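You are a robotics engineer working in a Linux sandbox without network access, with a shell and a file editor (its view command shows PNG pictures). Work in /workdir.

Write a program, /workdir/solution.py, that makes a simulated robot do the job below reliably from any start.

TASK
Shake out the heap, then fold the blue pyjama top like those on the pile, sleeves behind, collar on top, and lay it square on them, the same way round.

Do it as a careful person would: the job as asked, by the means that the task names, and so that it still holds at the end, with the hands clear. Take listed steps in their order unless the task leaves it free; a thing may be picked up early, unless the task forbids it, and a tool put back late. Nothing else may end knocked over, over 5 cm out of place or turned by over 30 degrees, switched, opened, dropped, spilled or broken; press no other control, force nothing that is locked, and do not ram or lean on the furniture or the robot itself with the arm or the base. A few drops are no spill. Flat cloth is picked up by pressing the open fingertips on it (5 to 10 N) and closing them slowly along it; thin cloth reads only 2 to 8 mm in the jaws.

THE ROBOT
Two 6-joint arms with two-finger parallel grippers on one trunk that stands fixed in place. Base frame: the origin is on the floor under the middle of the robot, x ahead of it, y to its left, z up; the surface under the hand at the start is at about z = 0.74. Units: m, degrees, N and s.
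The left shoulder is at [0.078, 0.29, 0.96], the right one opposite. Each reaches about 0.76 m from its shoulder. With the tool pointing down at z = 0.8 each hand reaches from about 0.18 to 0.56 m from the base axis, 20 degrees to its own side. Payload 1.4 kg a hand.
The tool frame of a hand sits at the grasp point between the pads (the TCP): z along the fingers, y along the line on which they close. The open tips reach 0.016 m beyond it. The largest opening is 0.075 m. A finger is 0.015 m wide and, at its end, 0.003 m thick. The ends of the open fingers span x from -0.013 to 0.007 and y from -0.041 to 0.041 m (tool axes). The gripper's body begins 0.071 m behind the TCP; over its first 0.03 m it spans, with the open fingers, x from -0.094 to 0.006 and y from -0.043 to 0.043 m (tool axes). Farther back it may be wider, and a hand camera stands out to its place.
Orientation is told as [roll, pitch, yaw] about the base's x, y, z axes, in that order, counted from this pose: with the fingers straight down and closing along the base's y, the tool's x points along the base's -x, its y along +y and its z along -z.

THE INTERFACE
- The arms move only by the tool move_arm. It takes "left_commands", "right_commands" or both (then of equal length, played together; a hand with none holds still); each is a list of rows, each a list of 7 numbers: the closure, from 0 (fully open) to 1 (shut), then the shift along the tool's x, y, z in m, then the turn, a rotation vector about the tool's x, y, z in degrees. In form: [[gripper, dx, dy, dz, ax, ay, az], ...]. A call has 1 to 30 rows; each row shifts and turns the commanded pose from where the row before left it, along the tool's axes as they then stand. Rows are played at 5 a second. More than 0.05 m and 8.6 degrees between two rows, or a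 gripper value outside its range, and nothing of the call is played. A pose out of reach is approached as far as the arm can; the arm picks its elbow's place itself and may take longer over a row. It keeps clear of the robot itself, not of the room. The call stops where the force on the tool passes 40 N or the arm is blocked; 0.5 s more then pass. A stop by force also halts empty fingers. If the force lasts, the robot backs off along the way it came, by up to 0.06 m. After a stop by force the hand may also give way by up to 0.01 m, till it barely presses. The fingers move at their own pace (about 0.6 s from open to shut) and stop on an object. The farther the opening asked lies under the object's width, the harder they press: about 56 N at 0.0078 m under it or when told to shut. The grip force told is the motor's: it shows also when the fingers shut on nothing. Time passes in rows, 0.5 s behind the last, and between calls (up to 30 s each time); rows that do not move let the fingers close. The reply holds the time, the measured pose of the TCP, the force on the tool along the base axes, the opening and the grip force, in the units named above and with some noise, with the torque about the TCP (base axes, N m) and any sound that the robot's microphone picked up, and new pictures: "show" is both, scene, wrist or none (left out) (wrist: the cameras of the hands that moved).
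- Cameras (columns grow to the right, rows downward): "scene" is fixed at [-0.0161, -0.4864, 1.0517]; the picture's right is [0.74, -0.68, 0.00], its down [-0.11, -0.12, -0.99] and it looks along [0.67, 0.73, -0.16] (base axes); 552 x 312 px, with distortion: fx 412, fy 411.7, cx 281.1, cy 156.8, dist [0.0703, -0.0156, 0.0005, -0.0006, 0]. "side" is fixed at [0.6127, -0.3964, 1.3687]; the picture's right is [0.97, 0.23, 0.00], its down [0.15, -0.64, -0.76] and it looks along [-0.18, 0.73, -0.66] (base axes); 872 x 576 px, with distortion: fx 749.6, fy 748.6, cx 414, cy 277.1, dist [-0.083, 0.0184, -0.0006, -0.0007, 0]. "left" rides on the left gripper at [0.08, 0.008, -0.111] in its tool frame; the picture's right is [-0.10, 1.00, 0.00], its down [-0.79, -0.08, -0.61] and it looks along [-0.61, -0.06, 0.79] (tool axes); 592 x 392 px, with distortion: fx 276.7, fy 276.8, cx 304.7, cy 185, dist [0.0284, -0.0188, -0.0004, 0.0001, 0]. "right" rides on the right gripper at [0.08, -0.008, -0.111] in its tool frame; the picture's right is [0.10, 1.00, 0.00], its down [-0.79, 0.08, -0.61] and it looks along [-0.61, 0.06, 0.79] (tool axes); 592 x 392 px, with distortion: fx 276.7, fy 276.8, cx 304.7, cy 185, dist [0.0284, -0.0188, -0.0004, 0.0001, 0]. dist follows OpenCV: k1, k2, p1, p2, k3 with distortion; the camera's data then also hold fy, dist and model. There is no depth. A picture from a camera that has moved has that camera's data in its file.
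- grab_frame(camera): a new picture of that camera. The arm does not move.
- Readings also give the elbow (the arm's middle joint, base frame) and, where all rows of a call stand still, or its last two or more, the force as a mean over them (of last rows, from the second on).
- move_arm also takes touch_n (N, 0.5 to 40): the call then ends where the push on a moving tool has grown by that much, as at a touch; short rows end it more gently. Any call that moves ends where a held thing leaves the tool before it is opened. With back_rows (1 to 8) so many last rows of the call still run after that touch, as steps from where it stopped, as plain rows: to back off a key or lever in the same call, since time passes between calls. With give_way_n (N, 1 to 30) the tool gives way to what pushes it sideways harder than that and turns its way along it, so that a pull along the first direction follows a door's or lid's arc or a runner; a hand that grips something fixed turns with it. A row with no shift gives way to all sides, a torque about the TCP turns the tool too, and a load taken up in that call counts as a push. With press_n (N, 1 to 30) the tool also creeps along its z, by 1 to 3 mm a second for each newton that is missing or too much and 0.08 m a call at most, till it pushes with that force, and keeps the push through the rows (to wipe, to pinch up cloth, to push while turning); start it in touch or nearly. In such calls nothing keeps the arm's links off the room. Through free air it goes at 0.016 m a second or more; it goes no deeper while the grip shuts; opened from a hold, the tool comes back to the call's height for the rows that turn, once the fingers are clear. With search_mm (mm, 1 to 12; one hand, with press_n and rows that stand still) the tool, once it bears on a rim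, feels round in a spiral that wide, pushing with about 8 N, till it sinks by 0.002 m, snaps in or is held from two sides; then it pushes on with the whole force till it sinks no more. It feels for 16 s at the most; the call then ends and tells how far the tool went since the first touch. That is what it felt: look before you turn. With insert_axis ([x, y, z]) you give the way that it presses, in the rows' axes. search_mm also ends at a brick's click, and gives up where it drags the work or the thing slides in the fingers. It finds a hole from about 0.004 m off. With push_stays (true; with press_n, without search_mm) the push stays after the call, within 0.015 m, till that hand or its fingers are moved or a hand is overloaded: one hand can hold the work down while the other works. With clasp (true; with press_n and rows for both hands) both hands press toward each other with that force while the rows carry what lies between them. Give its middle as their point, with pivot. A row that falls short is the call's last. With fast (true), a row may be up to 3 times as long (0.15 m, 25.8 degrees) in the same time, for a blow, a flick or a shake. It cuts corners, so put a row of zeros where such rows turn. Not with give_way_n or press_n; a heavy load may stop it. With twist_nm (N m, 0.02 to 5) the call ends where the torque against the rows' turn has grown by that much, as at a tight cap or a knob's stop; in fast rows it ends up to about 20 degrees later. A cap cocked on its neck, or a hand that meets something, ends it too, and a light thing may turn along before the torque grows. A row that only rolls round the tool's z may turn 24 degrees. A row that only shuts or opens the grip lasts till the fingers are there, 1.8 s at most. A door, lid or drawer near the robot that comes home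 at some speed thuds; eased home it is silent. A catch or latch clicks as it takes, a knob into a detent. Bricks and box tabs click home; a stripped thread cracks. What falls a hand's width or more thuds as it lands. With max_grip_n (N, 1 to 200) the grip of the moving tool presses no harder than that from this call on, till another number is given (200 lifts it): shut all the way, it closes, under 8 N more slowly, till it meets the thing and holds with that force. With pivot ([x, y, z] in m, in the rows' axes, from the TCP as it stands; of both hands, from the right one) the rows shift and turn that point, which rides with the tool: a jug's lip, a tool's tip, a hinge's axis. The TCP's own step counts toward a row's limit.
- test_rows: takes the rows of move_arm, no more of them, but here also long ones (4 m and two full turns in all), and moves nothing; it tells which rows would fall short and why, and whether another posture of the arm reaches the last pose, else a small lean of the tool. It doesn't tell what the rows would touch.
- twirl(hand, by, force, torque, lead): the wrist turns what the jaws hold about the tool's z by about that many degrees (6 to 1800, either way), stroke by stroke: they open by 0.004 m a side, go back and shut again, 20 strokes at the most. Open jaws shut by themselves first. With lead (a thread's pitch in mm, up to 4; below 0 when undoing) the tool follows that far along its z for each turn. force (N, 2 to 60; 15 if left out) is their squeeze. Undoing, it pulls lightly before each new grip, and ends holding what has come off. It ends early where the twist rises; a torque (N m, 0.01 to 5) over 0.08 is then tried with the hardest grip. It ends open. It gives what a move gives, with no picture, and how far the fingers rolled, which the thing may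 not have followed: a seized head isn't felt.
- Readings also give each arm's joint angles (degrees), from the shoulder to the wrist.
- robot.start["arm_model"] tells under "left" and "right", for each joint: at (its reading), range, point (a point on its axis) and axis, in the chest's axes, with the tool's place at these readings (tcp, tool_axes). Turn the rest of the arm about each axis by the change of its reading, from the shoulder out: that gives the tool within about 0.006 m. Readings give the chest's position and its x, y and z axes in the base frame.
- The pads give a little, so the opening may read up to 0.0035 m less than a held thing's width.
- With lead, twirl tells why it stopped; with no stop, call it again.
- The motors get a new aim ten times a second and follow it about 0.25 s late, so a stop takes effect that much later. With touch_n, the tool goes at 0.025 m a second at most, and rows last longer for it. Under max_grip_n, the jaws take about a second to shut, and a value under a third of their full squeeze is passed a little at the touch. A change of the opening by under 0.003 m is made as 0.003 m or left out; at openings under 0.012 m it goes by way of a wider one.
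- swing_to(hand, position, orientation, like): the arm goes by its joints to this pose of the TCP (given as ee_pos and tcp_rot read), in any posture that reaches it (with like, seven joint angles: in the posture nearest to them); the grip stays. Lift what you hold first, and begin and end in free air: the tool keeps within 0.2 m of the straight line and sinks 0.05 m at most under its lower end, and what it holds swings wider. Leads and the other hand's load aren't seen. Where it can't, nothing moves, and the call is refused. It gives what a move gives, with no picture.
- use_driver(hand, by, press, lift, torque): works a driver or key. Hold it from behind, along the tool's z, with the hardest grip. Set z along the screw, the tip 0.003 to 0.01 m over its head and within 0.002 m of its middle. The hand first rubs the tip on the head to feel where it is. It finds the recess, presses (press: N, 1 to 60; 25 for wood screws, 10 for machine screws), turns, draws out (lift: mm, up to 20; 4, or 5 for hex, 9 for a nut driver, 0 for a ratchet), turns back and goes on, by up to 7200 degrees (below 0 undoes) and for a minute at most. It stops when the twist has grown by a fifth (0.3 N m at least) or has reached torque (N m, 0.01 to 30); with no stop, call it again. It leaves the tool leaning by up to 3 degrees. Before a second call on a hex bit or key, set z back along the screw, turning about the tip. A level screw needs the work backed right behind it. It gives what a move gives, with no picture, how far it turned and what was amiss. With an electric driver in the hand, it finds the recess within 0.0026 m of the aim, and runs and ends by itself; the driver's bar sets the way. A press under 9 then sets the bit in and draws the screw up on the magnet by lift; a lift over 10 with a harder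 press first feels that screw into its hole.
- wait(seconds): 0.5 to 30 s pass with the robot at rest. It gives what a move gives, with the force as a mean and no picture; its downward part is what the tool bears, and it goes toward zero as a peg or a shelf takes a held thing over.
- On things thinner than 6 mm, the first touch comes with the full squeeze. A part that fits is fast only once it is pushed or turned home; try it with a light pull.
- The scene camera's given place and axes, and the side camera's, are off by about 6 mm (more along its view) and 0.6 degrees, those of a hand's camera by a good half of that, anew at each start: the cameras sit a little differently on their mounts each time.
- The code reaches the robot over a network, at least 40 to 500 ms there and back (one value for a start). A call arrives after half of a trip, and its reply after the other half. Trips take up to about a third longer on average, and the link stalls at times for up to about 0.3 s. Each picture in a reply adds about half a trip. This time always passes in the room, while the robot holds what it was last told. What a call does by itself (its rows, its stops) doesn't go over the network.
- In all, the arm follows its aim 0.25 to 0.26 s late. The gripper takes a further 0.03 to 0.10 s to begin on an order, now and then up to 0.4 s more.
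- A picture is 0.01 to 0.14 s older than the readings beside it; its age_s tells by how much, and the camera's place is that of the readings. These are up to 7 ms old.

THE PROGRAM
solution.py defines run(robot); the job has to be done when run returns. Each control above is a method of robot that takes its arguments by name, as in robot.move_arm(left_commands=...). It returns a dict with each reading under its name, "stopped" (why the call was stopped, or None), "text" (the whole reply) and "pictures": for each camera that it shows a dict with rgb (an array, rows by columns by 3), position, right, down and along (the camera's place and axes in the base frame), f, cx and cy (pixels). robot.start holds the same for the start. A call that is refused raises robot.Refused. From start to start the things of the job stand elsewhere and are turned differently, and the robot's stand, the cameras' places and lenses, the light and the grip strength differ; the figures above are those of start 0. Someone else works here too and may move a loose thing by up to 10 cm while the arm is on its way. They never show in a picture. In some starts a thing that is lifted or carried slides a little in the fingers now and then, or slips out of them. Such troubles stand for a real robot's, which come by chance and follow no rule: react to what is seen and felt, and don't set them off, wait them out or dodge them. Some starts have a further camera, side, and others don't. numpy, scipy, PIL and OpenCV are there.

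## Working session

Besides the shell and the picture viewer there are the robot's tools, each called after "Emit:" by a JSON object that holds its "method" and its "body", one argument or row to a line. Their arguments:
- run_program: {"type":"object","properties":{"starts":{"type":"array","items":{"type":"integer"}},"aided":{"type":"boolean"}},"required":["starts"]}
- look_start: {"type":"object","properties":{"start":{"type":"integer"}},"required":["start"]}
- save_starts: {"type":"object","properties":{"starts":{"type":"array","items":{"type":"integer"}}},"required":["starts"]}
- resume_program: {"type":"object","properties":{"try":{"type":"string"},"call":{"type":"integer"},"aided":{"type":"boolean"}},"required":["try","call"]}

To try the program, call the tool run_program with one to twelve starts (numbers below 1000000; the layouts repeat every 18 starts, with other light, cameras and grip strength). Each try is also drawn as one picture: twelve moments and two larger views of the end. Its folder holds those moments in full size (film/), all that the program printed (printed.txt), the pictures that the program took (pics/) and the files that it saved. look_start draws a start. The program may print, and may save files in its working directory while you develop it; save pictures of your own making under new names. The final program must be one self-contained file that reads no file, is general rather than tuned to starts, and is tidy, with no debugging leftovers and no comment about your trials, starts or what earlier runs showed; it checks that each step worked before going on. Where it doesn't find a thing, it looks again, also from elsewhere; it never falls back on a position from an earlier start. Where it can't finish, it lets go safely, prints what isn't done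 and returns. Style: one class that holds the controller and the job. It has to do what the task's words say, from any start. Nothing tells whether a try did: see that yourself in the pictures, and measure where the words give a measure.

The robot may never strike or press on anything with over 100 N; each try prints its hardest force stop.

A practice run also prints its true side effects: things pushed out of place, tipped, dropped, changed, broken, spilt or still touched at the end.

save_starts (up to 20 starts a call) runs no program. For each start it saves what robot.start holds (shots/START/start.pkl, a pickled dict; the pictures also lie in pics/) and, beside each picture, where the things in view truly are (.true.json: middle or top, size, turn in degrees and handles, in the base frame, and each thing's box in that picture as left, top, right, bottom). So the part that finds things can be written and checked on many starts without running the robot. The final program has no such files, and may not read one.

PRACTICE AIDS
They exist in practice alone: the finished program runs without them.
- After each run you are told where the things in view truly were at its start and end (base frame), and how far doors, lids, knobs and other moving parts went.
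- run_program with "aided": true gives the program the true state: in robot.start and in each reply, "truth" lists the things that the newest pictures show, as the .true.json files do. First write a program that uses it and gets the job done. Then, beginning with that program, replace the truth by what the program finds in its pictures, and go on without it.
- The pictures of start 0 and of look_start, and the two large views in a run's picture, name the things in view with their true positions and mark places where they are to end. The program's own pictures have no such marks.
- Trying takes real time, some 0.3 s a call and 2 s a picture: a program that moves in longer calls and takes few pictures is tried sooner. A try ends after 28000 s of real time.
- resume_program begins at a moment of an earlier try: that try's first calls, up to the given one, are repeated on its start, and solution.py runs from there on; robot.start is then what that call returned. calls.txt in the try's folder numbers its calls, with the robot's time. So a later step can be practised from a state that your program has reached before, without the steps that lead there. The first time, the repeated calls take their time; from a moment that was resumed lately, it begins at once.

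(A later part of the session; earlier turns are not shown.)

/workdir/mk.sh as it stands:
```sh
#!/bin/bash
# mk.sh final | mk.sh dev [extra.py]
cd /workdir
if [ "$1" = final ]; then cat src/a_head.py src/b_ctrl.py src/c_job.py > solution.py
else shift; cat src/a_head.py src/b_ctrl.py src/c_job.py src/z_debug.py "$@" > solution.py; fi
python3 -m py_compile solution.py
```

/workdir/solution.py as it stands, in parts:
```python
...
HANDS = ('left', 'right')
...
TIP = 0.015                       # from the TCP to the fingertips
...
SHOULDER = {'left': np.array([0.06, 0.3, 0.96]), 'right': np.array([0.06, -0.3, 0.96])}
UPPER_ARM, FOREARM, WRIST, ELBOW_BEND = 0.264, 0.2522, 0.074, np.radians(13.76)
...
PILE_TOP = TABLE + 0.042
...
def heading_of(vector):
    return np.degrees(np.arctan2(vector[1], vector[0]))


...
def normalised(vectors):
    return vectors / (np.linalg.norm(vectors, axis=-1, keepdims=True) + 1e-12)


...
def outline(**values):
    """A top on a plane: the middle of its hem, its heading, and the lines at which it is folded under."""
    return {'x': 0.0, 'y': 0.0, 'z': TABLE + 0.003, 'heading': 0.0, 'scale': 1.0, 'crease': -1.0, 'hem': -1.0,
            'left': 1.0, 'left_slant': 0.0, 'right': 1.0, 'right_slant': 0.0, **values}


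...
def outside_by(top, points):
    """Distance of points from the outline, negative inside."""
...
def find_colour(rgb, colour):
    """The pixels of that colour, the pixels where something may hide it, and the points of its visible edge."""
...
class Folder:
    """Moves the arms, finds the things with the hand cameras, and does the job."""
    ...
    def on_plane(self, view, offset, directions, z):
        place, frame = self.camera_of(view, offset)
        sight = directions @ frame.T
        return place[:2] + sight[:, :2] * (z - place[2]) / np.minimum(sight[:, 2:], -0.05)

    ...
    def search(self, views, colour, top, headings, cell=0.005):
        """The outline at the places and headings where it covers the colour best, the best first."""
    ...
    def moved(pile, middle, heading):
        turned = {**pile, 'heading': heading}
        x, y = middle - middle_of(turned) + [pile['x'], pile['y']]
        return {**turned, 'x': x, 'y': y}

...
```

```bash
cd /workdir && cat > tmp/jo.py <<'P'
import sys,re,glob,pickle,json,cv2,numpy as np
sys.path.insert(0,'/workdir'); import solution as S
from solution import *
np.set_printoptions(precision=1,suppress=True,linewidth=220)
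def twists(hand,tip,axes):
    x,z,base=axes[:,0],axes[:,2],SHOULDER[hand]; kn=tip-(0.1663+TIP)*z-0.044*x; out=normalised((kn-base)*[1,1,0]); side=np.cross([0,0,1.],out)
    link=normalised(z-(z@side)*side); wr,sh=kn-WRIST*link,base+0.02*out; ah,ab=(wr-sh)@out,(wr-sh)[2]; sp=np.hypot(ah,ab)
    bend=np.arccos(np.clip((sp**2-UPPER_ARM**2-FOREARM**2)/(2*UPPER_ARM*FOREARM),-1,1)); rise=np.arctan2(ah,ab)-np.arctan2(FOREARM*np.sin(bend),UPPER_ARM+FOREARM*np.cos(bend))
    el=sh+UPPER_ARM*(out*np.sin(rise)+np.cos(rise)*np.array([0,0,1.]))
    A=np.array([[0,0,1.],side,side,side,np.cross(side,link),z]); P=np.array([base,sh,el,wr,kn,kn])
    return A,np.cross(A,tip-P)
def load(run):
    n=int(run.split('start')[1]); L=pickle.load(open(f'/workdir/runs/{run}/log.pkl','rb')); txt=open(f'/workdir/runs/{run}/log.txt').read().split('\n')
    m=[l for l in txt if l.startswith('  TRUE') and 'neck=' in l][0]; neck=np.array(eval(re.search(r'neck=(\[[^]]*\])',m).group(1))); oc=np.array(eval(re.search(r'(\[\[.*\]\])',m).group(1)))
    o=oc[:,:2].mean(0); top=outline(x=o[0],y=o[1],heading=heading_of(neck[:2]-o),scale=np.linalg.norm(neck[:2]-o)/0.434)
    G=[txt[i+1] for i,l in enumerate(txt) if 'SEE green' in l]; out=[]; gi=0; pinched=False; first_pinch=min([int(l[1:].split()[0]) for l in txt if ' pinch ' in l]+[999])
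    for i,e in enumerate(L):
        if e[0]!='views': continue
        nxt=L[i+1] if i+1<len(L) else None
        if nxt and nxt[0]=='locate' and nxt[2]=='green':
            g=G[gi]; gi+=1; c=np.array(eval(re.search(r'centre=(\[[^]]*\])',g).group(1))); a=float(re.search(r'yaw=([-\d.]+)',g).group(1))+90
            if c[2]>0.773 or c[1]<-0.56: continue
            sh=Folder.moved(outline(z=PILE_TOP-0.005,crease=0.233,left=.089,right=.089),c[:2],a); col='green'
        elif e[1]<=first_pinch: sh,col=top,'blue'
        else: continue
        for v in e[2]:
            ed=find_colour(v['rgb'],col)[2]
            if len(ed)<30: continue
            ed=ed[::1+len(ed)//150]; out.append(dict(v=v,n=e[1],col=col,sh=sh,d=np.c_[cv2.undistortPoints(ed[:,None],*v['lens'])[:,0],np.ones(len(ed))],tw=twists(v['hand'],v['tip'],v['axes'])))
    return out
b=Folder.__new__(Folder)
def off(o,p,model):
    v=o['v']; A,T=o['tw']
    if model=='tool': return p[:6]*np.r_[[np.radians(3)]*3,[.006]*3]
    cam=p[6:12]*np.r_[[np.radians(.4)]*3,[.003]*3]; dq=p[:6]*np.radians(2.5)
    r=np.r_[v['axes'].T@(dq@A),v['axes'].T@(dq@T)]
    if model=='arm':
        s=A[1]; F=np.array([np.cross(s,[0,0,1.]),s,[0,0,1.]]); r=np.r_[v['axes'].T@(dq[:3]@F),v['axes'].T@((p[3:6]*0.006)@F)]
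    if model=='both': cam=p[6:12]*np.r_[[np.radians(3)]*3,[.005]*3]
    return r+cam
if __name__=='__main__':
  for run in sys.argv[1:]:
    D=load(run); print('==',run)
    for h in HANDS:
        V=[o for o in D if o['v']['hand']==h]
        for model in ('tool','joint','arm','both'):
            dist=lambda p:[outside_by(o['sh'],b.on_plane(o['v'],off(o,p,model),o['d'],o['sh']['z'])) for o in V]
            p=np.zeros(12)
            for tol in (0.03,0.006):
                def f(p): d=np.hstack(dist(p)); return np.r_[150*d/np.sqrt(1+(d/tol)**2),p]
                r=least_squares(f,p,max_nfev=20); p=r.x
            print(h[0],model.ljust(5),'cost %4.0f'%(2*r.cost),' '.join(f"{o['col'][0]}{np.median(abs(d))*1000:.1f}" for o,d in zip(V,dist(p))),p[:6]*2.5 if model in('joint','both') else '',p[6:9]*3 if model=='both' else '')
P
./mk.sh final; python3 tmp/jo.py 013_start10 013_start17 013_start24 013_start23 013_start1002 013_start7
```

```text
== 013_start10
l tool  cost  168 b1.5 b2.3 b2.6 b9.7 b2.2  
l joint cost   63 b1.0 b0.7 b2.5 b2.2 b0.8 [ 0.3  0.1 -1.4  3.7  0.8 -0.9] 
l arm   cost   53 b1.2 b0.9 b2.0 b1.5 b0.5  
l both  cost   61 b1.0 b0.6 b2.4 b2.0 b0.8 [ 0.3  0.1 -1.8  4.1  0.7 -0.4] [ 0.2 -0.  -0.6]
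r tool  cost  373 b2.0 b3.2 g5.8 b2.2 b14.0 b2.9 g9.8 g1.5  
r joint cost  215 b0.8 b1.3 g3.2 b1.7 b1.3 b6.8 g3.9 g1.6 [-0.8  1.7  0.4  1.8 -1.1 -2. ] 
r arm   cost  242 b1.4 b2.7 g3.6 b1.8 b1.4 b3.4 g4.3 g1.4  
r both  cost  191 b0.8 b1.6 g2.5 b1.8 b1.6 b10.9 g2.9 g1.6 [-0.8  2.1  0.9  1.3 -1.3 -0.6] [ 0.4 -1.6 -1.4]
== 013_start17
l tool  cost   19 b1.2 b1.7  
l joint cost   11 b0.7 b0.7 [-1.3  1.1 -0.6  1.9 -2.6 -1.3] 
l arm   cost   15 b0.9 b1.2  
l both  cost    9 b0.6 b0.6 [-1.2  1.1 -0.9  1.4 -1.6 -0.5] [-1.3  1.  -0.7]
r tool  cost  401 b2.1 b9.9 g7.8 g4.3 g17.8  
r joint cost  160 b5.8 b1.1 g1.7 g1.6 g2.4 [-3.8  5.6 -4.5  7.2 -3.7 -3.4] 
r arm   cost  212 b4.3 b24.1 g2.5 g1.9 g2.1  
r both  cost  114 b1.2 b1.4 g1.7 g6.5 g2.0 [-1.9  4.  -0.6  5.5 -2.6 -1.1] [-0.1 -3.1 -0.7]
== 013_start24
l tool  cost   66 b1.4 b0.6 b1.5 b2.7  
l joint cost   38 b1.3 b1.4 b1.0 b0.6 [ 0.5 -1.4  1.3 -1.6 -0.2 -1.6] 
l arm   cost   36 b1.0 b1.4 b1.2 b0.4  
l both  cost   29 b1.4 b0.7 b0.9 b0.6 [ 0.2 -1.   1.1 -1.2 -0.9 -1.3] [ 0.9 -1.4 -0.7]
r tool  cost  305 b3.6 b5.8 g3.0 b2.6 b4.4 g5.3 g3.2  
r joint cost  131 b1.3 b2.2 g1.7 b2.0 b1.5 g1.2 g1.4 [ 0.7  0.1 -2.4 -1.2 -0.7  1.2] 
r arm   cost  118 b0.9 b1.4 g1.9 b1.1 b7.6 g1.4 g1.5  
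r both  cost  127 b1.7 b2.9 g1.7 b1.8 b1.4 g1.5 g1.5 [ 0.9  1.5 -2.7 -1.3  0.2  0.5] [-1.9  0.3  0.6]
== 013_start23
l tool  cost  134 b1.0 b3.6 b2.4 b7.7 b0.9  
l joint cost   62 b0.8 b1.3 b2.0 b1.1 b0.9 [ 0.5 -1.2  1.1 -2.6  1.6 -1.3] 
l arm   cost   52 b0.9 b1.1 b2.2 b1.5 b0.3  
l both  cost   53 b0.7 b1.0 b1.9 b1.3 b0.9 [ 0.4 -1.   1.5 -2.9  1.4 -0.6] [ 0.3 -1.1 -1. ]
r tool  cost  356 b2.2 b3.0 g5.5 b2.0 b20.7 b2.6 g10.5 g1.8  
r joint cost  180 b0.9 b1.0 g2.4 b0.9 b0.8 b17.6 g3.1 g2.0 [ 0.4  0.9 -1.5  4.2 -0.6  0.1] 
r arm   cost  205 b1.4 b2.1 g4.3 b1.2 b1.1 b3.4 g5.5 g2.4  
r both  cost  173 b1.0 b1.1 g2.3 b0.9 b1.0 b18.0 g2.7 g1.8 [ 0.4  0.9 -1.2  4.  -0.6 -0.3] [-0.5 -0.5  0.5]
== 013_start1002
l tool  cost  112 b3.1 b5.4 b0.9 b2.7  
l joint cost   60 b1.5 b1.5 b1.1 b1.0 [-0.   0.1 -0.1 -3.2 -0.9  1.3] 
l arm   cost   39 b1.2 b1.3 b1.2 b0.3  
l both  cost   43 b1.8 b0.9 b0.9 b0.9 [ 0.4 -0.   0.3 -2.7 -1.1  0. ] [ 1.  -2.1  1.2]
r tool  cost  259 b2.2 b2.7 g1.7 b1.5 b5.5 g7.1 g4.0  
r joint cost  167 b0.6 b0.6 g1.4 b0.6 b6.7 g2.5 g2.5 [-1.1  0.3 -0.7  2.5 -1.9 -3. ] 
r arm   cost  174 b1.3 b1.9 g1.4 b1.2 b4.0 g2.8 g2.7  
r both  cost  122 b0.5 b0.9 g2.0 b0.6 b2.5 g2.0 g2.8 [-1.7  0.7 -1.3  3.  -3.2 -1.5] [ 2.  -3.  -1.8]
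== 013_start7
l tool  cost   54 b2.0 b1.8 b1.8 b1.5  
l joint cost   12 b0.5 b0.6 b0.5 b0.3 [-0.7 -1.   1.   0.2 -1.5 -1.1] 
l arm   cost   27 b0.9 b1.9 b1.3 b0.3  
l both  cost   11 b0.5 b0.6 b0.6 b0.3 [-0.5 -1.2  0.7  0.6 -1.3 -0.7] [-0.3 -0.2 -0.3]
r tool  cost  204 b2.3 b3.3 g3.5 b1.4 b1.5 g4.9 g1.8  
r joint cost  129 b1.1 b2.8 g1.8 b1.4 b3.5 g1.3 g1.3 [ 1.5  1.  -1.5 -1.3  2.  -0.6] 
r arm   cost  113 b1.1 b1.2 g1.6 b1.2 b4.6 g1.3 g1.8  
r both  cost  112 b1.4 b2.5 g1.7 b1.4 b1.4 g1.3 g1.2 [ 1.5  1.2 -2.  -0.8  2.4  0.6] [-1.4  0.2 -1.5]
```

```bash
cd /workdir; ls; wc -l src/*.py dev/*.py tools/*; cat src/a_head.py
```

```text
__pycache__
dev
mk.sh
old1
old2
pics
runs
shots
solution.py
src
start0
tmp
tools
   207 src/a_head.py
   265 src/b_ctrl.py
   238 src/c_job.py
    68 src/z_debug.py
    26 dev/e1.py
    16 dev/e2.py
    55 dev/e3.py
    14 dev/e4.py
    46 dev/f1.py
    29 dev/f2.py
    22 dev/g1.py
   261 dev/lib.py
     9 dev/st14.py
    12 dev/t1.py
    39 dev/t2.py
    39 dev/t3.py
    11 dev/t4.py
     1 dev/var.py
    13 tools/col.py
    37 tools/dry.py
    18 tools/feasA.py
    19 tools/geo.py
    16 tools/mont.py
     7 tools/piles.py
    16 tools/pilesh.py
    53 tools/pnp.py
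    24 tools/reach.py
    16 tools/state.py
     9 tools/tab.py
    31 tools/templ.py
    15 tools/tvis.py
     2 tools/var.py
     8 tools/vm.sh
    13 tools/zoom.py
  1655 total
"""Fold the blue pyjama top and lay it on the pile of folded tops.

The top stays face up throughout. For each fold the hands pinch the two ends of the fold line,
lift until the cloth beyond the line hangs free, and lay it down so that this part ends underneath.
The first lift takes the whole top into the air, where it is shaken out; the last one ends on the pile.

A pose is [x, y, z, yaw, tilt, lean] of the fingertips. Tilt turns the tool about the line on which
the fingers close, so both tips stay level; lean turns it sideways.
"""
import cv2
import numpy as np
from scipy.optimize import least_squares
from scipy.spatial import cKDTree
from scipy.spatial.transform import Rotation

HANDS = ('left', 'right')
TABLE = 0.74
TIP = 0.015                       # from the TCP to the fingertips
DOWN = np.diag([-1.0, 1.0, -1.0])  # tool axes with the fingers straight down
UP = np.array([0, 0, 1.0, 0, 0, 0])

# The arm: base of each shoulder, link lengths, and the stand that carries both.
SHOULDER = {'left': np.array([0.06, 0.3, 0.96]), 'right': np.array([0.06, -0.3, 0.96])}
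UPPER_ARM, FOREARM, WRIST, ELBOW_BEND = 0.264, 0.2522, 0.074, np.radians(13.76)
STAND_MIDDLE, STAND_HALF = np.array([0.04, 0, 0.83]), np.array([0.12, 0.41, 0.03])

# Balls that cover an arm: the link that each rides on, its place in that link's axes, and its radius.
# The links start at the shoulder, the elbow, the knuckle (where the last two joints cross) and the fingertips.
BALLS = np.array(
    [[0, 0, 0, z, 0.04] for z in (0.09, 0.15, 0.21)]
    + [[1, 0.01, 0, 0, 0.07], [1, 0.05, 0, 0.06, 0.045], [1, 0.04, 0, 0.12, 0.035], [1, 0.02, 0, 0.18, 0.035],
       [1, 0, 0, FOREARM, 0.04], [2, 0.07, 0, 0, 0.038], [2, 0.03, 0, -0.04, 0.03],
       [3, -0.044, 0, -0.18, 0.035], [3, -0.044, 0, -0.135, 0.035], [3, -0.005, 0, -0.05, 0.02],
       [3, 0.08, 0, -0.126, 0.008], [3, 0.04, 0, -0.138, 0]]
    + [[3, x, y, -0.098, 0.015] for x in (-0.084, -0.004) for y in (-0.033, 0.033)])
LINKS, RADII = BALLS[:, 0].astype(int), BALLS[:, 4]

# The cut of the tops: u runs from the hem to the collar, v from the middle to the left.
HALF_CUT = np.array([(0, 0.166), (0.263, 0.166), (0.247, 0.207), (0.340, 0.263), (0.399, 0.163),
                     (0.438, 0.066), (0.450, 0.055), (0.439, 0.037), (0.434, 0)])
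CUT = np.vstack([HALF_CUT, HALF_CUT[-2::-1] * [1, -1]])
LENGTH, HALF_SPAN = HALF_CUT.max(axis=0)
HALF_WIDTH = 0.089                # of a folded top
CREASE = 0.22                     # where it is folded across, so that the hem stays hidden
PILE_TOP = TABLE + 0.042
PILE_HALF = np.array([0.115, 0.095])
CREASE_GRIP = 0.14                # how far from the middle each hand pinches the crease
SIDE_GRIPS = {'left': 0.24, 'right': 0.392}   # where along the left fold each hand pinches
REACH = 0.735                     # from the left shoulder, with room to choose the hand's angles
PINCH_OPENING = 0.06
PLEAT = 0.02                      # how far a pinched fold reaches up between the fingers


# ---------------------------------------------------------------- geometry

def unit(degrees):
    return np.array([np.cos(np.radians(degrees)), np.sin(np.radians(degrees))])


def heading_of(vector):
    return np.degrees(np.arctan2(vector[1], vector[0]))


def wrapped(degrees):
    return (degrees + 180) % 360 - 180


def dot(a, b):
    return (a * b).sum(-1)


def normalised(vectors):
    return vectors / (np.linalg.norm(vectors, axis=-1, keepdims=True) + 1e-12)


def axes_of(poses):
    """Tool axes (as columns) of one pose or of many."""
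    euler = np.asarray(poses, float)[..., [3, 5, 4]] * [1, 1, -1]
    turns = Rotation.from_euler('ZXY', euler.reshape(-1, 3), degrees=True).as_matrix()
    return (turns @ DOWN).reshape(euler.shape[:-1] + (3, 3))


def pose_of(point, axes):
    yaw, lean, tilt = Rotation.from_matrix(axes @ DOWN).as_euler('ZXY', degrees=True)
    return np.r_[point, yaw, -tilt, lean]


def posture(hand, poses, offset):
    """For each pose: the room left to the joints' limits (degrees), and the middles of the arm's balls."""
    tip, true_axes = poses[..., :3], axes_of(poses)
    axes = true_axes @ Rotation.from_rotvec(-offset[:3]).as_matrix()
    x, z, base = axes[..., 0], axes[..., 2], SHOULDER[hand]
    knuckle = tip - (0.1663 + TIP) * z - 0.044 * x
    out = normalised((knuckle - base) * [1, 1, 0])
    side = np.cross([0, 0, 1.0], out)
    link = normalised(z - dot(z, side)[..., None] * side)
    wrist, shoulder = knuckle - WRIST * link, base + 0.02 * out
    ahead, above = dot(wrist - shoulder, out), (wrist - shoulder)[..., 2]
    span = np.hypot(ahead, above)
    bend = np.arccos(np.clip((span ** 2 - UPPER_ARM ** 2 - FOREARM ** 2) / (2 * UPPER_ARM * FOREARM), -1, 1))
    rise = np.arctan2(ahead, above) - np.arctan2(FOREARM * np.sin(bend), UPPER_ARM + FOREARM * np.cos(bend))
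    pitch = np.arctan2(dot(link, out), link[..., 2]) - rise - bend - ELBOW_BEND
    swing = np.arcsin(np.clip(dot(z, side), -1, 1))
    across = np.cross(side, link)
    roll = np.arctan2(dot(np.cross(across, x), z), dot(across, x))
    joints = np.degrees(np.stack([rise, bend + ELBOW_BEND, pitch, swing, roll], -1))
    slack = np.concatenate([350 * (UPPER_ARM + FOREARM - span)[..., None],
                            [118, 175, 88, 88, 118] - abs(wrapped(joints))], -1)
    elbow = shoulder + UPPER_ARM * (out * np.sin(rise)[..., None] + np.cos(rise)[..., None] * [0, 0, 1])
    frames = [np.stack([np.cross(along, side), side, along], -1)
              for along in (normalised(elbow - shoulder), normalised(wrist - elbow), link)]
    frames, origins = np.stack(frames + [true_axes], -3), np.stack([shoulder, elbow, knuckle, tip], -2)
    return slack, origins[..., LINKS, :] + np.einsum('...kij,kj->...ki', frames[..., LINKS, :, :], BALLS[:, 1:4])


def box_distance(points, half):
    beyond = abs(points) - half
    return np.linalg.norm(np.maximum(beyond, 0), axis=-1) + np.minimum(beyond.max(-1), 0)


def ball_gaps(one, other):
    apart = np.linalg.norm(one[..., :, None, :] - other[..., None, :, :], axis=-1)
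    return (apart - RADII[:, None] - RADII).min(-1)


# ---------------------------------------------------------------- the outline of a top

def outline(**values):
    """A top on a plane: the middle of its hem, its heading, and the lines at which it is folded under."""
    return {'x': 0.0, 'y': 0.0, 'z': TABLE + 0.003, 'heading': 0.0, 'scale': 1.0, 'crease': -1.0, 'hem': -1.0,
            'left': 1.0, 'left_slant': 0.0, 'right': 1.0, 'right_slant': 0.0, **values}


def point_on(top, u, v):
    ahead, left = unit(top['heading']), unit(top['heading'] + 90)
    return np.array([top['x'], top['y']]) + top['scale'] * (np.multiply.outer(u, ahead) + np.multiply.outer(v, left))


def middle_of(top):
    return point_on(top, (LENGTH + max(top['crease'], 0)) / 2, 0)


def cloth_coordinates(top, points):
    offset = (points[..., :2] - [top['x'], top['y']]) / top['scale']
    return offset @ unit(top['heading']), offset @ unit(top['heading'] + 90)


def fold_line(top, side, u):
    """How far from the middle the fold on that side lies."""
    return top[side] + top[side + '_slant'] * (u / LENGTH - 0.5)


def outside_by(top, points):
    """Distance of points from the outline, negative inside."""
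    u, v = cloth_coordinates(top, points)
    edges = np.roll(CUT, -1, axis=0) - CUT
    du, dv = u[..., None] - CUT[:, 0], v[..., None] - CUT[:, 1]
    along = np.clip((du * edges[:, 0] + dv * edges[:, 1]) / dot(edges, edges), 0, 1)
    distance = np.hypot(du - along * edges[:, 0], dv - along * edges[:, 1]).min(-1)
    crossings = ((dv < 0) != (dv < edges[:, 1])) & (du < edges[:, 0] * dv / (edges[:, 1] + 1e-12))
    distance = np.where(crossings.sum(-1) % 2, -distance, distance)
    distance = np.minimum(distance, np.maximum(u - top['hem'], abs(v) - CUT[0, 1]))
    return np.max([distance, v - fold_line(top, 'left', u), -v - fold_line(top, 'right', u), top['crease'] - u], 0)


def rim_of(top):
    """Points all round the outline."""
    steps = np.linspace(0, 1, 12, endpoint=False)[:, None, None]
    u, v = (CUT + steps * (np.roll(CUT, -1, axis=0) - CUT)).reshape(-1, 2).T
    u = np.maximum(u, top['crease'])
    return point_on(top, u, np.clip(v, -fold_line(top, 'right', u), fold_line(top, 'left', u)))


# ---------------------------------------------------------------- pictures

def find_colour(rgb, colour):
    """The pixels of that colour, the pixels where something may hide it, and the points of its visible edge."""
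    red, green, blue = np.moveaxis(cv2.GaussianBlur(rgb.astype(np.float32), (0, 0), 0.8), 2, 0)
    total = red + green + blue + 12
    blueness, greenness = (blue - red) / total, (green - (red + blue) / 2) / total
    plain = (blueness > -0.14) & (blueness < 0.06) & (abs(greenness) < 0.05)
    light = np.percentile(total[plain], 85) if plain.any() else 0
    tint, least = (blueness, 0.08) if colour == 'blue' else (np.where(blueness > -0.12, greenness, 0), 0.06)
    kernel = np.ones((5, 5), np.uint8)
    core = cv2.erode((tint > least).astype(np.uint8), kernel)
    dark = cv2.morphologyEx((plain & (total < 0.5 * light)).astype(np.uint8), cv2.MORPH_OPEN, kernel)
    printed = ((blueness < -0.14) & (greenness > 0.03)).astype(np.uint8)
    hidden = cv2.dilate(dark | cv2.erode(printed, kernel[:3, :3]), kernel, iterations=2) > 0
    hidden[:3], hidden[-3:], hidden[:, :3], hidden[:, -3:] = True, True, True, True
    mask = np.zeros_like(core)
    if core.sum() < 100:
        return mask > 0, hidden, np.zeros((0, 2))
    ground = plain & (total > 0.6 * light)
    level = 0.45 * np.median(tint[core > 0]) + 0.55 * (np.median(tint[ground]) if ground.any() else 0)
    found = (tint > level).astype(np.uint8) & cv2.dilate(core, kernel, iterations=3)
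    contours = cv2.findContours(found, cv2.RETR_EXTERNAL, cv2.CHAIN_APPROX_NONE)[0]
    contours = [c for c in contours if len(c) > 40]
    cv2.drawContours(mask, contours, -1, 1, cv2.FILLED)
    edge = np.vstack([c[:, 0] for c in contours] + [np.zeros((0, 2), int)])
    return mask > 0, hidden, edge[~hidden[edge[:, 1], edge[:, 0]]].astype(float)


def lens_of(picture):
    matrix = [[picture['f'], 0, picture['cx']], [0, picture.get('fy', picture['f']), picture['cy']], [0, 0, 1]]
    return np.array(matrix, float), np.array(picture.get('dist', np.zeros(5)), float)
```

```bash
cd /workdir; cat src/b_ctrl.py
```

```text
class Folder:
    """Moves the arms, finds the things with the hand cameras, and does the job."""

    def __init__(self, robot):
        self.robot = robot
        self.reading = robot.start
        self.offset = {hand: np.zeros(6) for hand in HANDS}   # true tool from read tool: turn, shift
        self.aim = {hand: self.measured(hand) for hand in HANDS}
        self.closure = {hand: float(np.clip(1 - self.opening(hand) / 0.075, 0, 1)) for hand in HANDS}
        self.holding = set()
        self.wall, self.left_wall, self.right_wall = 0.8, 0.39, -0.7
        self.pile = None

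    # ------------------------------------------------------------ moving

    def read_tool(self, hand):
        axes = Rotation.from_euler('xyz', self.reading[hand + '_tcp_rot'], degrees=True).as_matrix() @ DOWN
        return self.reading[hand + '_ee_pos'] + TIP * axes[:, 2], axes

    def measured(self, hand):
        tip, axes = self.read_tool(hand)
        turn, shift = Rotation.from_rotvec(self.offset[hand][:3]).as_matrix(), self.offset[hand][3:]
        return pose_of(tip + axes @ shift, axes @ turn)

    def opening(self, hand):
        return self.reading[hand + '_grip_width']

    def rows(self, hand, poses, closures):
        """The rows of move_arm that lead from the present aim through the poses."""
        poses = np.vstack([self.aim[hand], poses])
        axes = axes_of(poses) @ Rotation.from_rotvec(-self.offset[hand][:3]).as_matrix()
        tcp = poses[:, :3] - axes @ (self.offset[hand][3:] + [0, 0, TIP])
        shifts = np.einsum('nji,nj->ni', axes[:-1], np.diff(tcp, axis=0))
        turns = Rotation.from_matrix(axes[:-1].transpose(0, 2, 1) @ axes[1:]).as_rotvec(degrees=True)
        return np.c_[np.clip(closures, 0, 1), shifts, turns].tolist()

    def spaced(self, ways, step, turn):
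        """Poses from the present aims through the ways' poses, in step for both hands."""
        keys = np.array([np.vstack([self.aim[hand], way]) for hand, way in ways.items()])
        tracks = []
        for start, end in zip(keys.transpose(1, 0, 2), keys.transpose(1, 0, 2)[1:]):
            size = max(np.linalg.norm((end - start)[:, :3], axis=1).max() / step,
                       abs(end - start)[:, 3:].sum(1).max() / turn)
            tracks.extend(np.linspace(start, end, max(int(np.ceil(size)), 1) + 1)[1:])
        return dict(zip(ways, np.array(tracks).transpose(1, 0, 2)))

    def move(self, ways, closure=None, step=0.044, rest=0, **options):
        """Go straight through the poses. Tells whether the hands got to the end."""
        tracks = self.spaced(ways, step, 8.5)
        count = len(next(iter(tracks.values())))
        closures = {}
        for hand, track in tracks.items():
            last = self.closure[hand] if closure is None or hand in self.holding else closure
            closures[hand] = np.r_[np.linspace(self.closure[hand], last, count + 1)[1:], [last] * rest]
            tracks[hand] = np.vstack([track] + [track[-1]] * rest)
        for first in range(0, count + rest, 30):
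            part = slice(first, first + 30)
            commands = {hand + '_commands': self.rows(hand, track[part], closures[hand][part])
                        for hand, track in tracks.items()}
            self.reading = self.robot.move_arm(**commands, **options)
            cut_short = self.reading.get('stopped') or any('reach' in key for key in self.reading)
            for hand, track in tracks.items():
                self.aim[hand], self.closure[hand] = track[part][-1].copy(), closures[hand][part][-1]
                if cut_short:
                    self.aim[hand] = self.measured(hand)
                    if hand not in self.holding:
                        self.closure[hand] = float(np.clip(1 - self.opening(hand) / 0.075, 0, 1))
                elif 'press_n' in options:
                    self.aim[hand][:3] = self.measured(hand)[:3] - [0, 0, 0.003]
            if cut_short:
                return False
        return True

    def stay(self, hands, rows, closure=None, **options):
        """Rows that keep the aim, while the fingers move or the tool presses."""
        return self.move({hand: [self.aim[hand]] * rows for hand in hands}, closure, **options)

    def strain(self, tracks):
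        """For each pose, how far it goes beyond the arms' reach, into the room or toward the other arm."""
        balls, terms = {}, []
        for hand in HANDS:
            slack, balls[hand] = posture(hand, tracks.get(hand, self.aim[hand]), self.offset[hand])
            if hand not in tracks:
                continue
            points = balls[hand]
            free = [box_distance(points - STAND_MIDDLE, STAND_HALF), points[..., 2] - TABLE, self.wall - points[..., 0],
                    self.left_wall - points[..., 1], points[..., 1] - self.right_wall]
            if self.pile is not None:
                u, v = cloth_coordinates(self.pile, points)
                local = np.stack([u - (LENGTH + self.pile['crease']) / 2, v, points[..., 2] - TABLE], -1)
                free.append(box_distance(local, np.r_[PILE_HALF, PILE_TOP - TABLE]))
            free = np.stack([(distance - RADII).min(-1) for distance in free], -1)
            terms += [4 * np.maximum(5 - slack, 0), 2000 * np.maximum(0.016 - free, 0)]
        terms.append(1000 * np.maximum(0.04 - ball_gaps(balls['left'], balls['right']), 0))
        return np.concatenate(terms, -1)

    def eased(self, tracks, firmness, before=None):
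        """The tracks with their angles changed as little and as smoothly as the arms' limits allow."""
        hands = list(tracks)
        wanted = np.hstack([tracks[hand][:, 3:] for hand in hands])
        count, width = wanted.shape
        steps = np.eye(count) - np.eye(count, k=-1)
        smooth = np.kron(np.vstack([0.3 * steps, (steps @ steps)[1:]]), np.eye(width))
        start = np.tile(np.hstack([(before or self.aim)[hand][3:] for hand in hands]), count)
        weights = np.hstack([np.broadcast_to(firmness, (count, 3))] * len(hands)).ravel()
        stiffness = smooth.T @ smooth + np.diag(weights ** 2)
        pull = smooth.T @ smooth @ start + weights ** 2 * wanted.ravel()

        def turned(angles):
            parts = np.hsplit(angles.reshape(count, width), len(hands))
            return {hand: np.c_[tracks[hand][:, :3], part] for hand, part in zip(hands, parts)}

        def cost(angles):
            return (self.strain(turned(angles)) ** 2).sum() + angles @ stiffness @ angles - 2 * pull @ angles

        angles, damping = wanted.ravel().copy(), 0.01
        for _ in range(60):
            strain, now = self.strain(turned(angles)), cost(angles)
            slopes = np.stack([self.strain(turned(angles + np.tile(nudge, count))) - strain
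                               for nudge in 0.05 * np.eye(width)], -1) / 0.05
            matrix = stiffness.copy()
            for row, slope in enumerate(slopes):
                block = slice(row * width, (row + 1) * width)
                matrix[block, block] += slope.T @ slope
            gradient = np.einsum('nkw,nk->nw', slopes, strain).ravel() + stiffness @ angles - pull
            for _ in range(8):
                trial = angles - np.clip(np.linalg.solve(matrix + damping * np.eye(len(angles)), gradient), -6, 6)
                gain = now - cost(trial)
                if gain > 0:
                    angles, damping = trial, damping / 4
                    break
                damping = 5 * damping + 0.01
            if gain < 0.05:
                break
        return turned(angles)

    def follow(self, ways, closure=None, step=0.03, rest=0, exact=False, firmness=(0.4, 0.12, 0.1)):
        """Go through the poses with angles that suit the arms; with exact, the last angles are kept."""
        for _ in range(3):
            tracks = self.spaced(ways, step, 8.0)
            weights = np.tile(firmness, (len(next(iter(tracks.values()))), 1))
            if exact:
                weights[-1] = 100
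            done = self.move(self.eased(tracks, weights), closure, rest=rest)
            if done or any(self.opening(hand) < 0.001 for hand in self.holding):
                return done
            missed = sum(np.linalg.norm(track[:, :3] - self.aim[hand][:3], axis=1) for hand, track in tracks.items())
            ways = {hand: track[min(missed.argmin() + 2, len(track) - 1):] for hand, track in tracks.items()}
        return False

    # ------------------------------------------------------------ seeing

    def view(self, hand, picture):
        """A picture with its camera's place and axes in the frame of the tool as it is read."""
        tip, axes = self.read_tool(hand)
        return {'hand': hand, 'rgb': picture['rgb'], 'lens': lens_of(picture), 'tip': tip, 'axes': axes,
                'place': axes.T @ (picture['position'] - tip),
                'frame': axes.T @ np.array([picture['right'], picture['down'], picture['along']], float).T}

    def snap(self, hands=HANDS):
        views = []
        for hand in hands:
            picture = self.robot.grab_frame(camera=hand)['pictures'][hand]
            views.append(self.view(hand, picture))
        return views

    @staticmethod
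    def camera_of(view, offset):
        turn = Rotation.from_rotvec(offset[:3]).as_matrix()
        return view['tip'] + view['axes'] @ (offset[3:] + turn @ view['place']), view['axes'] @ turn @ view['frame']

    def on_plane(self, view, offset, directions, z):
        place, frame = self.camera_of(view, offset)
        sight = directions @ frame.T
        return place[:2] + sight[:, :2] * (z - place[2]) / np.minimum(sight[:, 2:], -0.05)

    def survey(self, views, colour, z, cell=0.005):
        """A map of the plane at height z: 1 where the colour is seen, -1 where it is not, 0 where hidden."""
        grid = np.stack(np.meshgrid(np.arange(-0.2, 1.1, cell), np.arange(-1.0, 0.8, cell), indexing='ij'), -1)
        votes = np.zeros(grid.shape[:2], np.float32)
        for view in views:
            mask, hidden, _ = find_colour(view['rgb'], colour)
            place, frame = self.camera_of(view, self.offset[view['hand']])
            local = (np.dstack([grid, np.full(votes.shape, z)]) - place) @ frame
            near = np.hypot(local[..., 0], local[..., 1]) < 1.4 * local[..., 2]
            pixels = np.full(grid.shape, -1, np.float32)
            pixels[near] = cv2.projectPoints(local[near], np.zeros(3), np.zeros(3), *view['lens'])[0][:, 0]
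            seen = np.where(mask, 1, np.where(hidden, 0, -0.7)).astype(np.float32)
            votes += cv2.remap(seen, pixels, None, cv2.INTER_NEAREST)
        return grid, np.sign(votes)

    def search(self, views, colour, top, headings, cell=0.005):
        """The outline at the places and headings where it covers the colour best, the best first."""
        grid, votes = self.survey(views, colour, top['z'], cell)
        middle_u = (LENGTH + max(top['crease'], 0)) / 2
        half = int((LENGTH - middle_u + 0.09) / cell)
        patch = (np.stack(np.mgrid[-half:half + 1, -half:half + 1], -1)) * cell
        found = []
        for heading in headings:
            x, y = -middle_u * unit(heading)
            inside = outside_by({**top, 'x': x, 'y': y, 'heading': heading}, patch) < 0
            scores = cv2.matchTemplate(votes, inside.astype(np.float32), cv2.TM_CCORR)
            row, column = np.unravel_index(scores.argmax(), scores.shape)
            x, y = grid[row + half, column + half] + [x, y]
            found.append((scores[row, column], {**top, 'x': x, 'y': y, 'heading': float(heading)}))
        return [shape for _, shape in sorted(found, key=lambda pair: -pair[0])]

    def locate(self, views, colour, top, spread, turn, calibrate=False):
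        """The best fit of the outline anywhere on the table, turned by up to turn degrees."""
        guesses = []
        for guess in self.search(views, colour, top, top['heading'] + np.arange(-turn, turn + 1, 10)):
            if all(abs(wrapped(guess['heading'] - other['heading'])) > 25 for other in guesses):
                guesses.append(guess)
        fits = [self.fit(views, colour, guess, spread, calibrate) for guess in guesses[:6]]
        return max(fits, key=lambda shape: shape['seen'] + shape['agrees'])

    def fit(self, views, colour, top, spread, calibrate=False, around=None):
        """Fit the outline to the colour's edges. Spread names the values to fit and how far each may be off.

        With calibrate, the offsets of the true tools from the read ones are fitted too; with around, only
        edges near that point count. The result tells how much of the outline was seen, how much of the
        edge agrees, and how far any of it sticks out.
        """
        rays = []
        for view in views:
            edge = find_colour(view['rgb'], colour)[2]
            if len(edge) < 30:
                continue
            directions = np.c_[cv2.undistortPoints(edge[:, None], *view['lens'])[:, 0], np.ones(len(edge))]
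            if around is not None:
                spots = self.on_plane(view, self.offset[view['hand']], directions, top['z'])
                directions = directions[np.linalg.norm(spots - around, axis=1) < 0.16]
            if len(directions) >= 30:
                rays.append((view, directions[::1 + len(directions) // 300]))
        if not rays:
            return {**top, 'seen': 0.0, 'agrees': 0.0, 'sticks_out': 0.0}
        spread = {'x': 0.05, 'y': 0.05, 'heading': 10.0, **spread}
        tools = np.tile(np.r_[[np.radians(3)] * 3, [0.003] * 3], 2 * calibrate)
        sigmas = np.r_[list(spread.values()), tools, [np.radians(0.35)] * 3 * len(rays)]

        def unpack(guess):
            values, offsets, wobbles = np.split(guess * sigmas, [len(spread), len(spread) + len(tools)])
            shape = {**top, **{name: top[name] + value for name, value in zip(spread, values)}}
            offsets = dict(zip(HANDS, offsets.reshape(2, 6))) if calibrate else self.offset
            edges = [self.on_plane(view, offsets[view['hand']] + np.r_[wobble, 0, 0, 0], directions, shape['z'])
                     for (view, directions), wobble in zip(rays, wobbles.reshape(-1, 3))]
            return shape, offsets, np.vstack(edges)

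        def misfit(guess, tolerance):
            shape, _, edges = unpack(guess)
            distance = outside_by(shape, edges)
            return np.r_[300 * distance / np.sqrt(1 + (distance / tolerance) ** 2), guess]

        guess = np.zeros(len(sigmas))
        for tolerance in (0.04, 0.012, 0.004):
            guess = least_squares(misfit, guess, args=(tolerance,), max_nfev=15, ftol=1e-4).x
        shape, offsets, edges = unpack(guess)
        distance = outside_by(shape, edges)
        shape['seen'] = np.mean(cKDTree(edges).query(rim_of(shape))[0] < 0.012)
        shape['agrees'] = np.mean(abs(distance) < 0.008)
        shape['sticks_out'] = np.percentile(distance, 98)
        if calibrate:
            shape['offsets'] = offsets
        return shape
```

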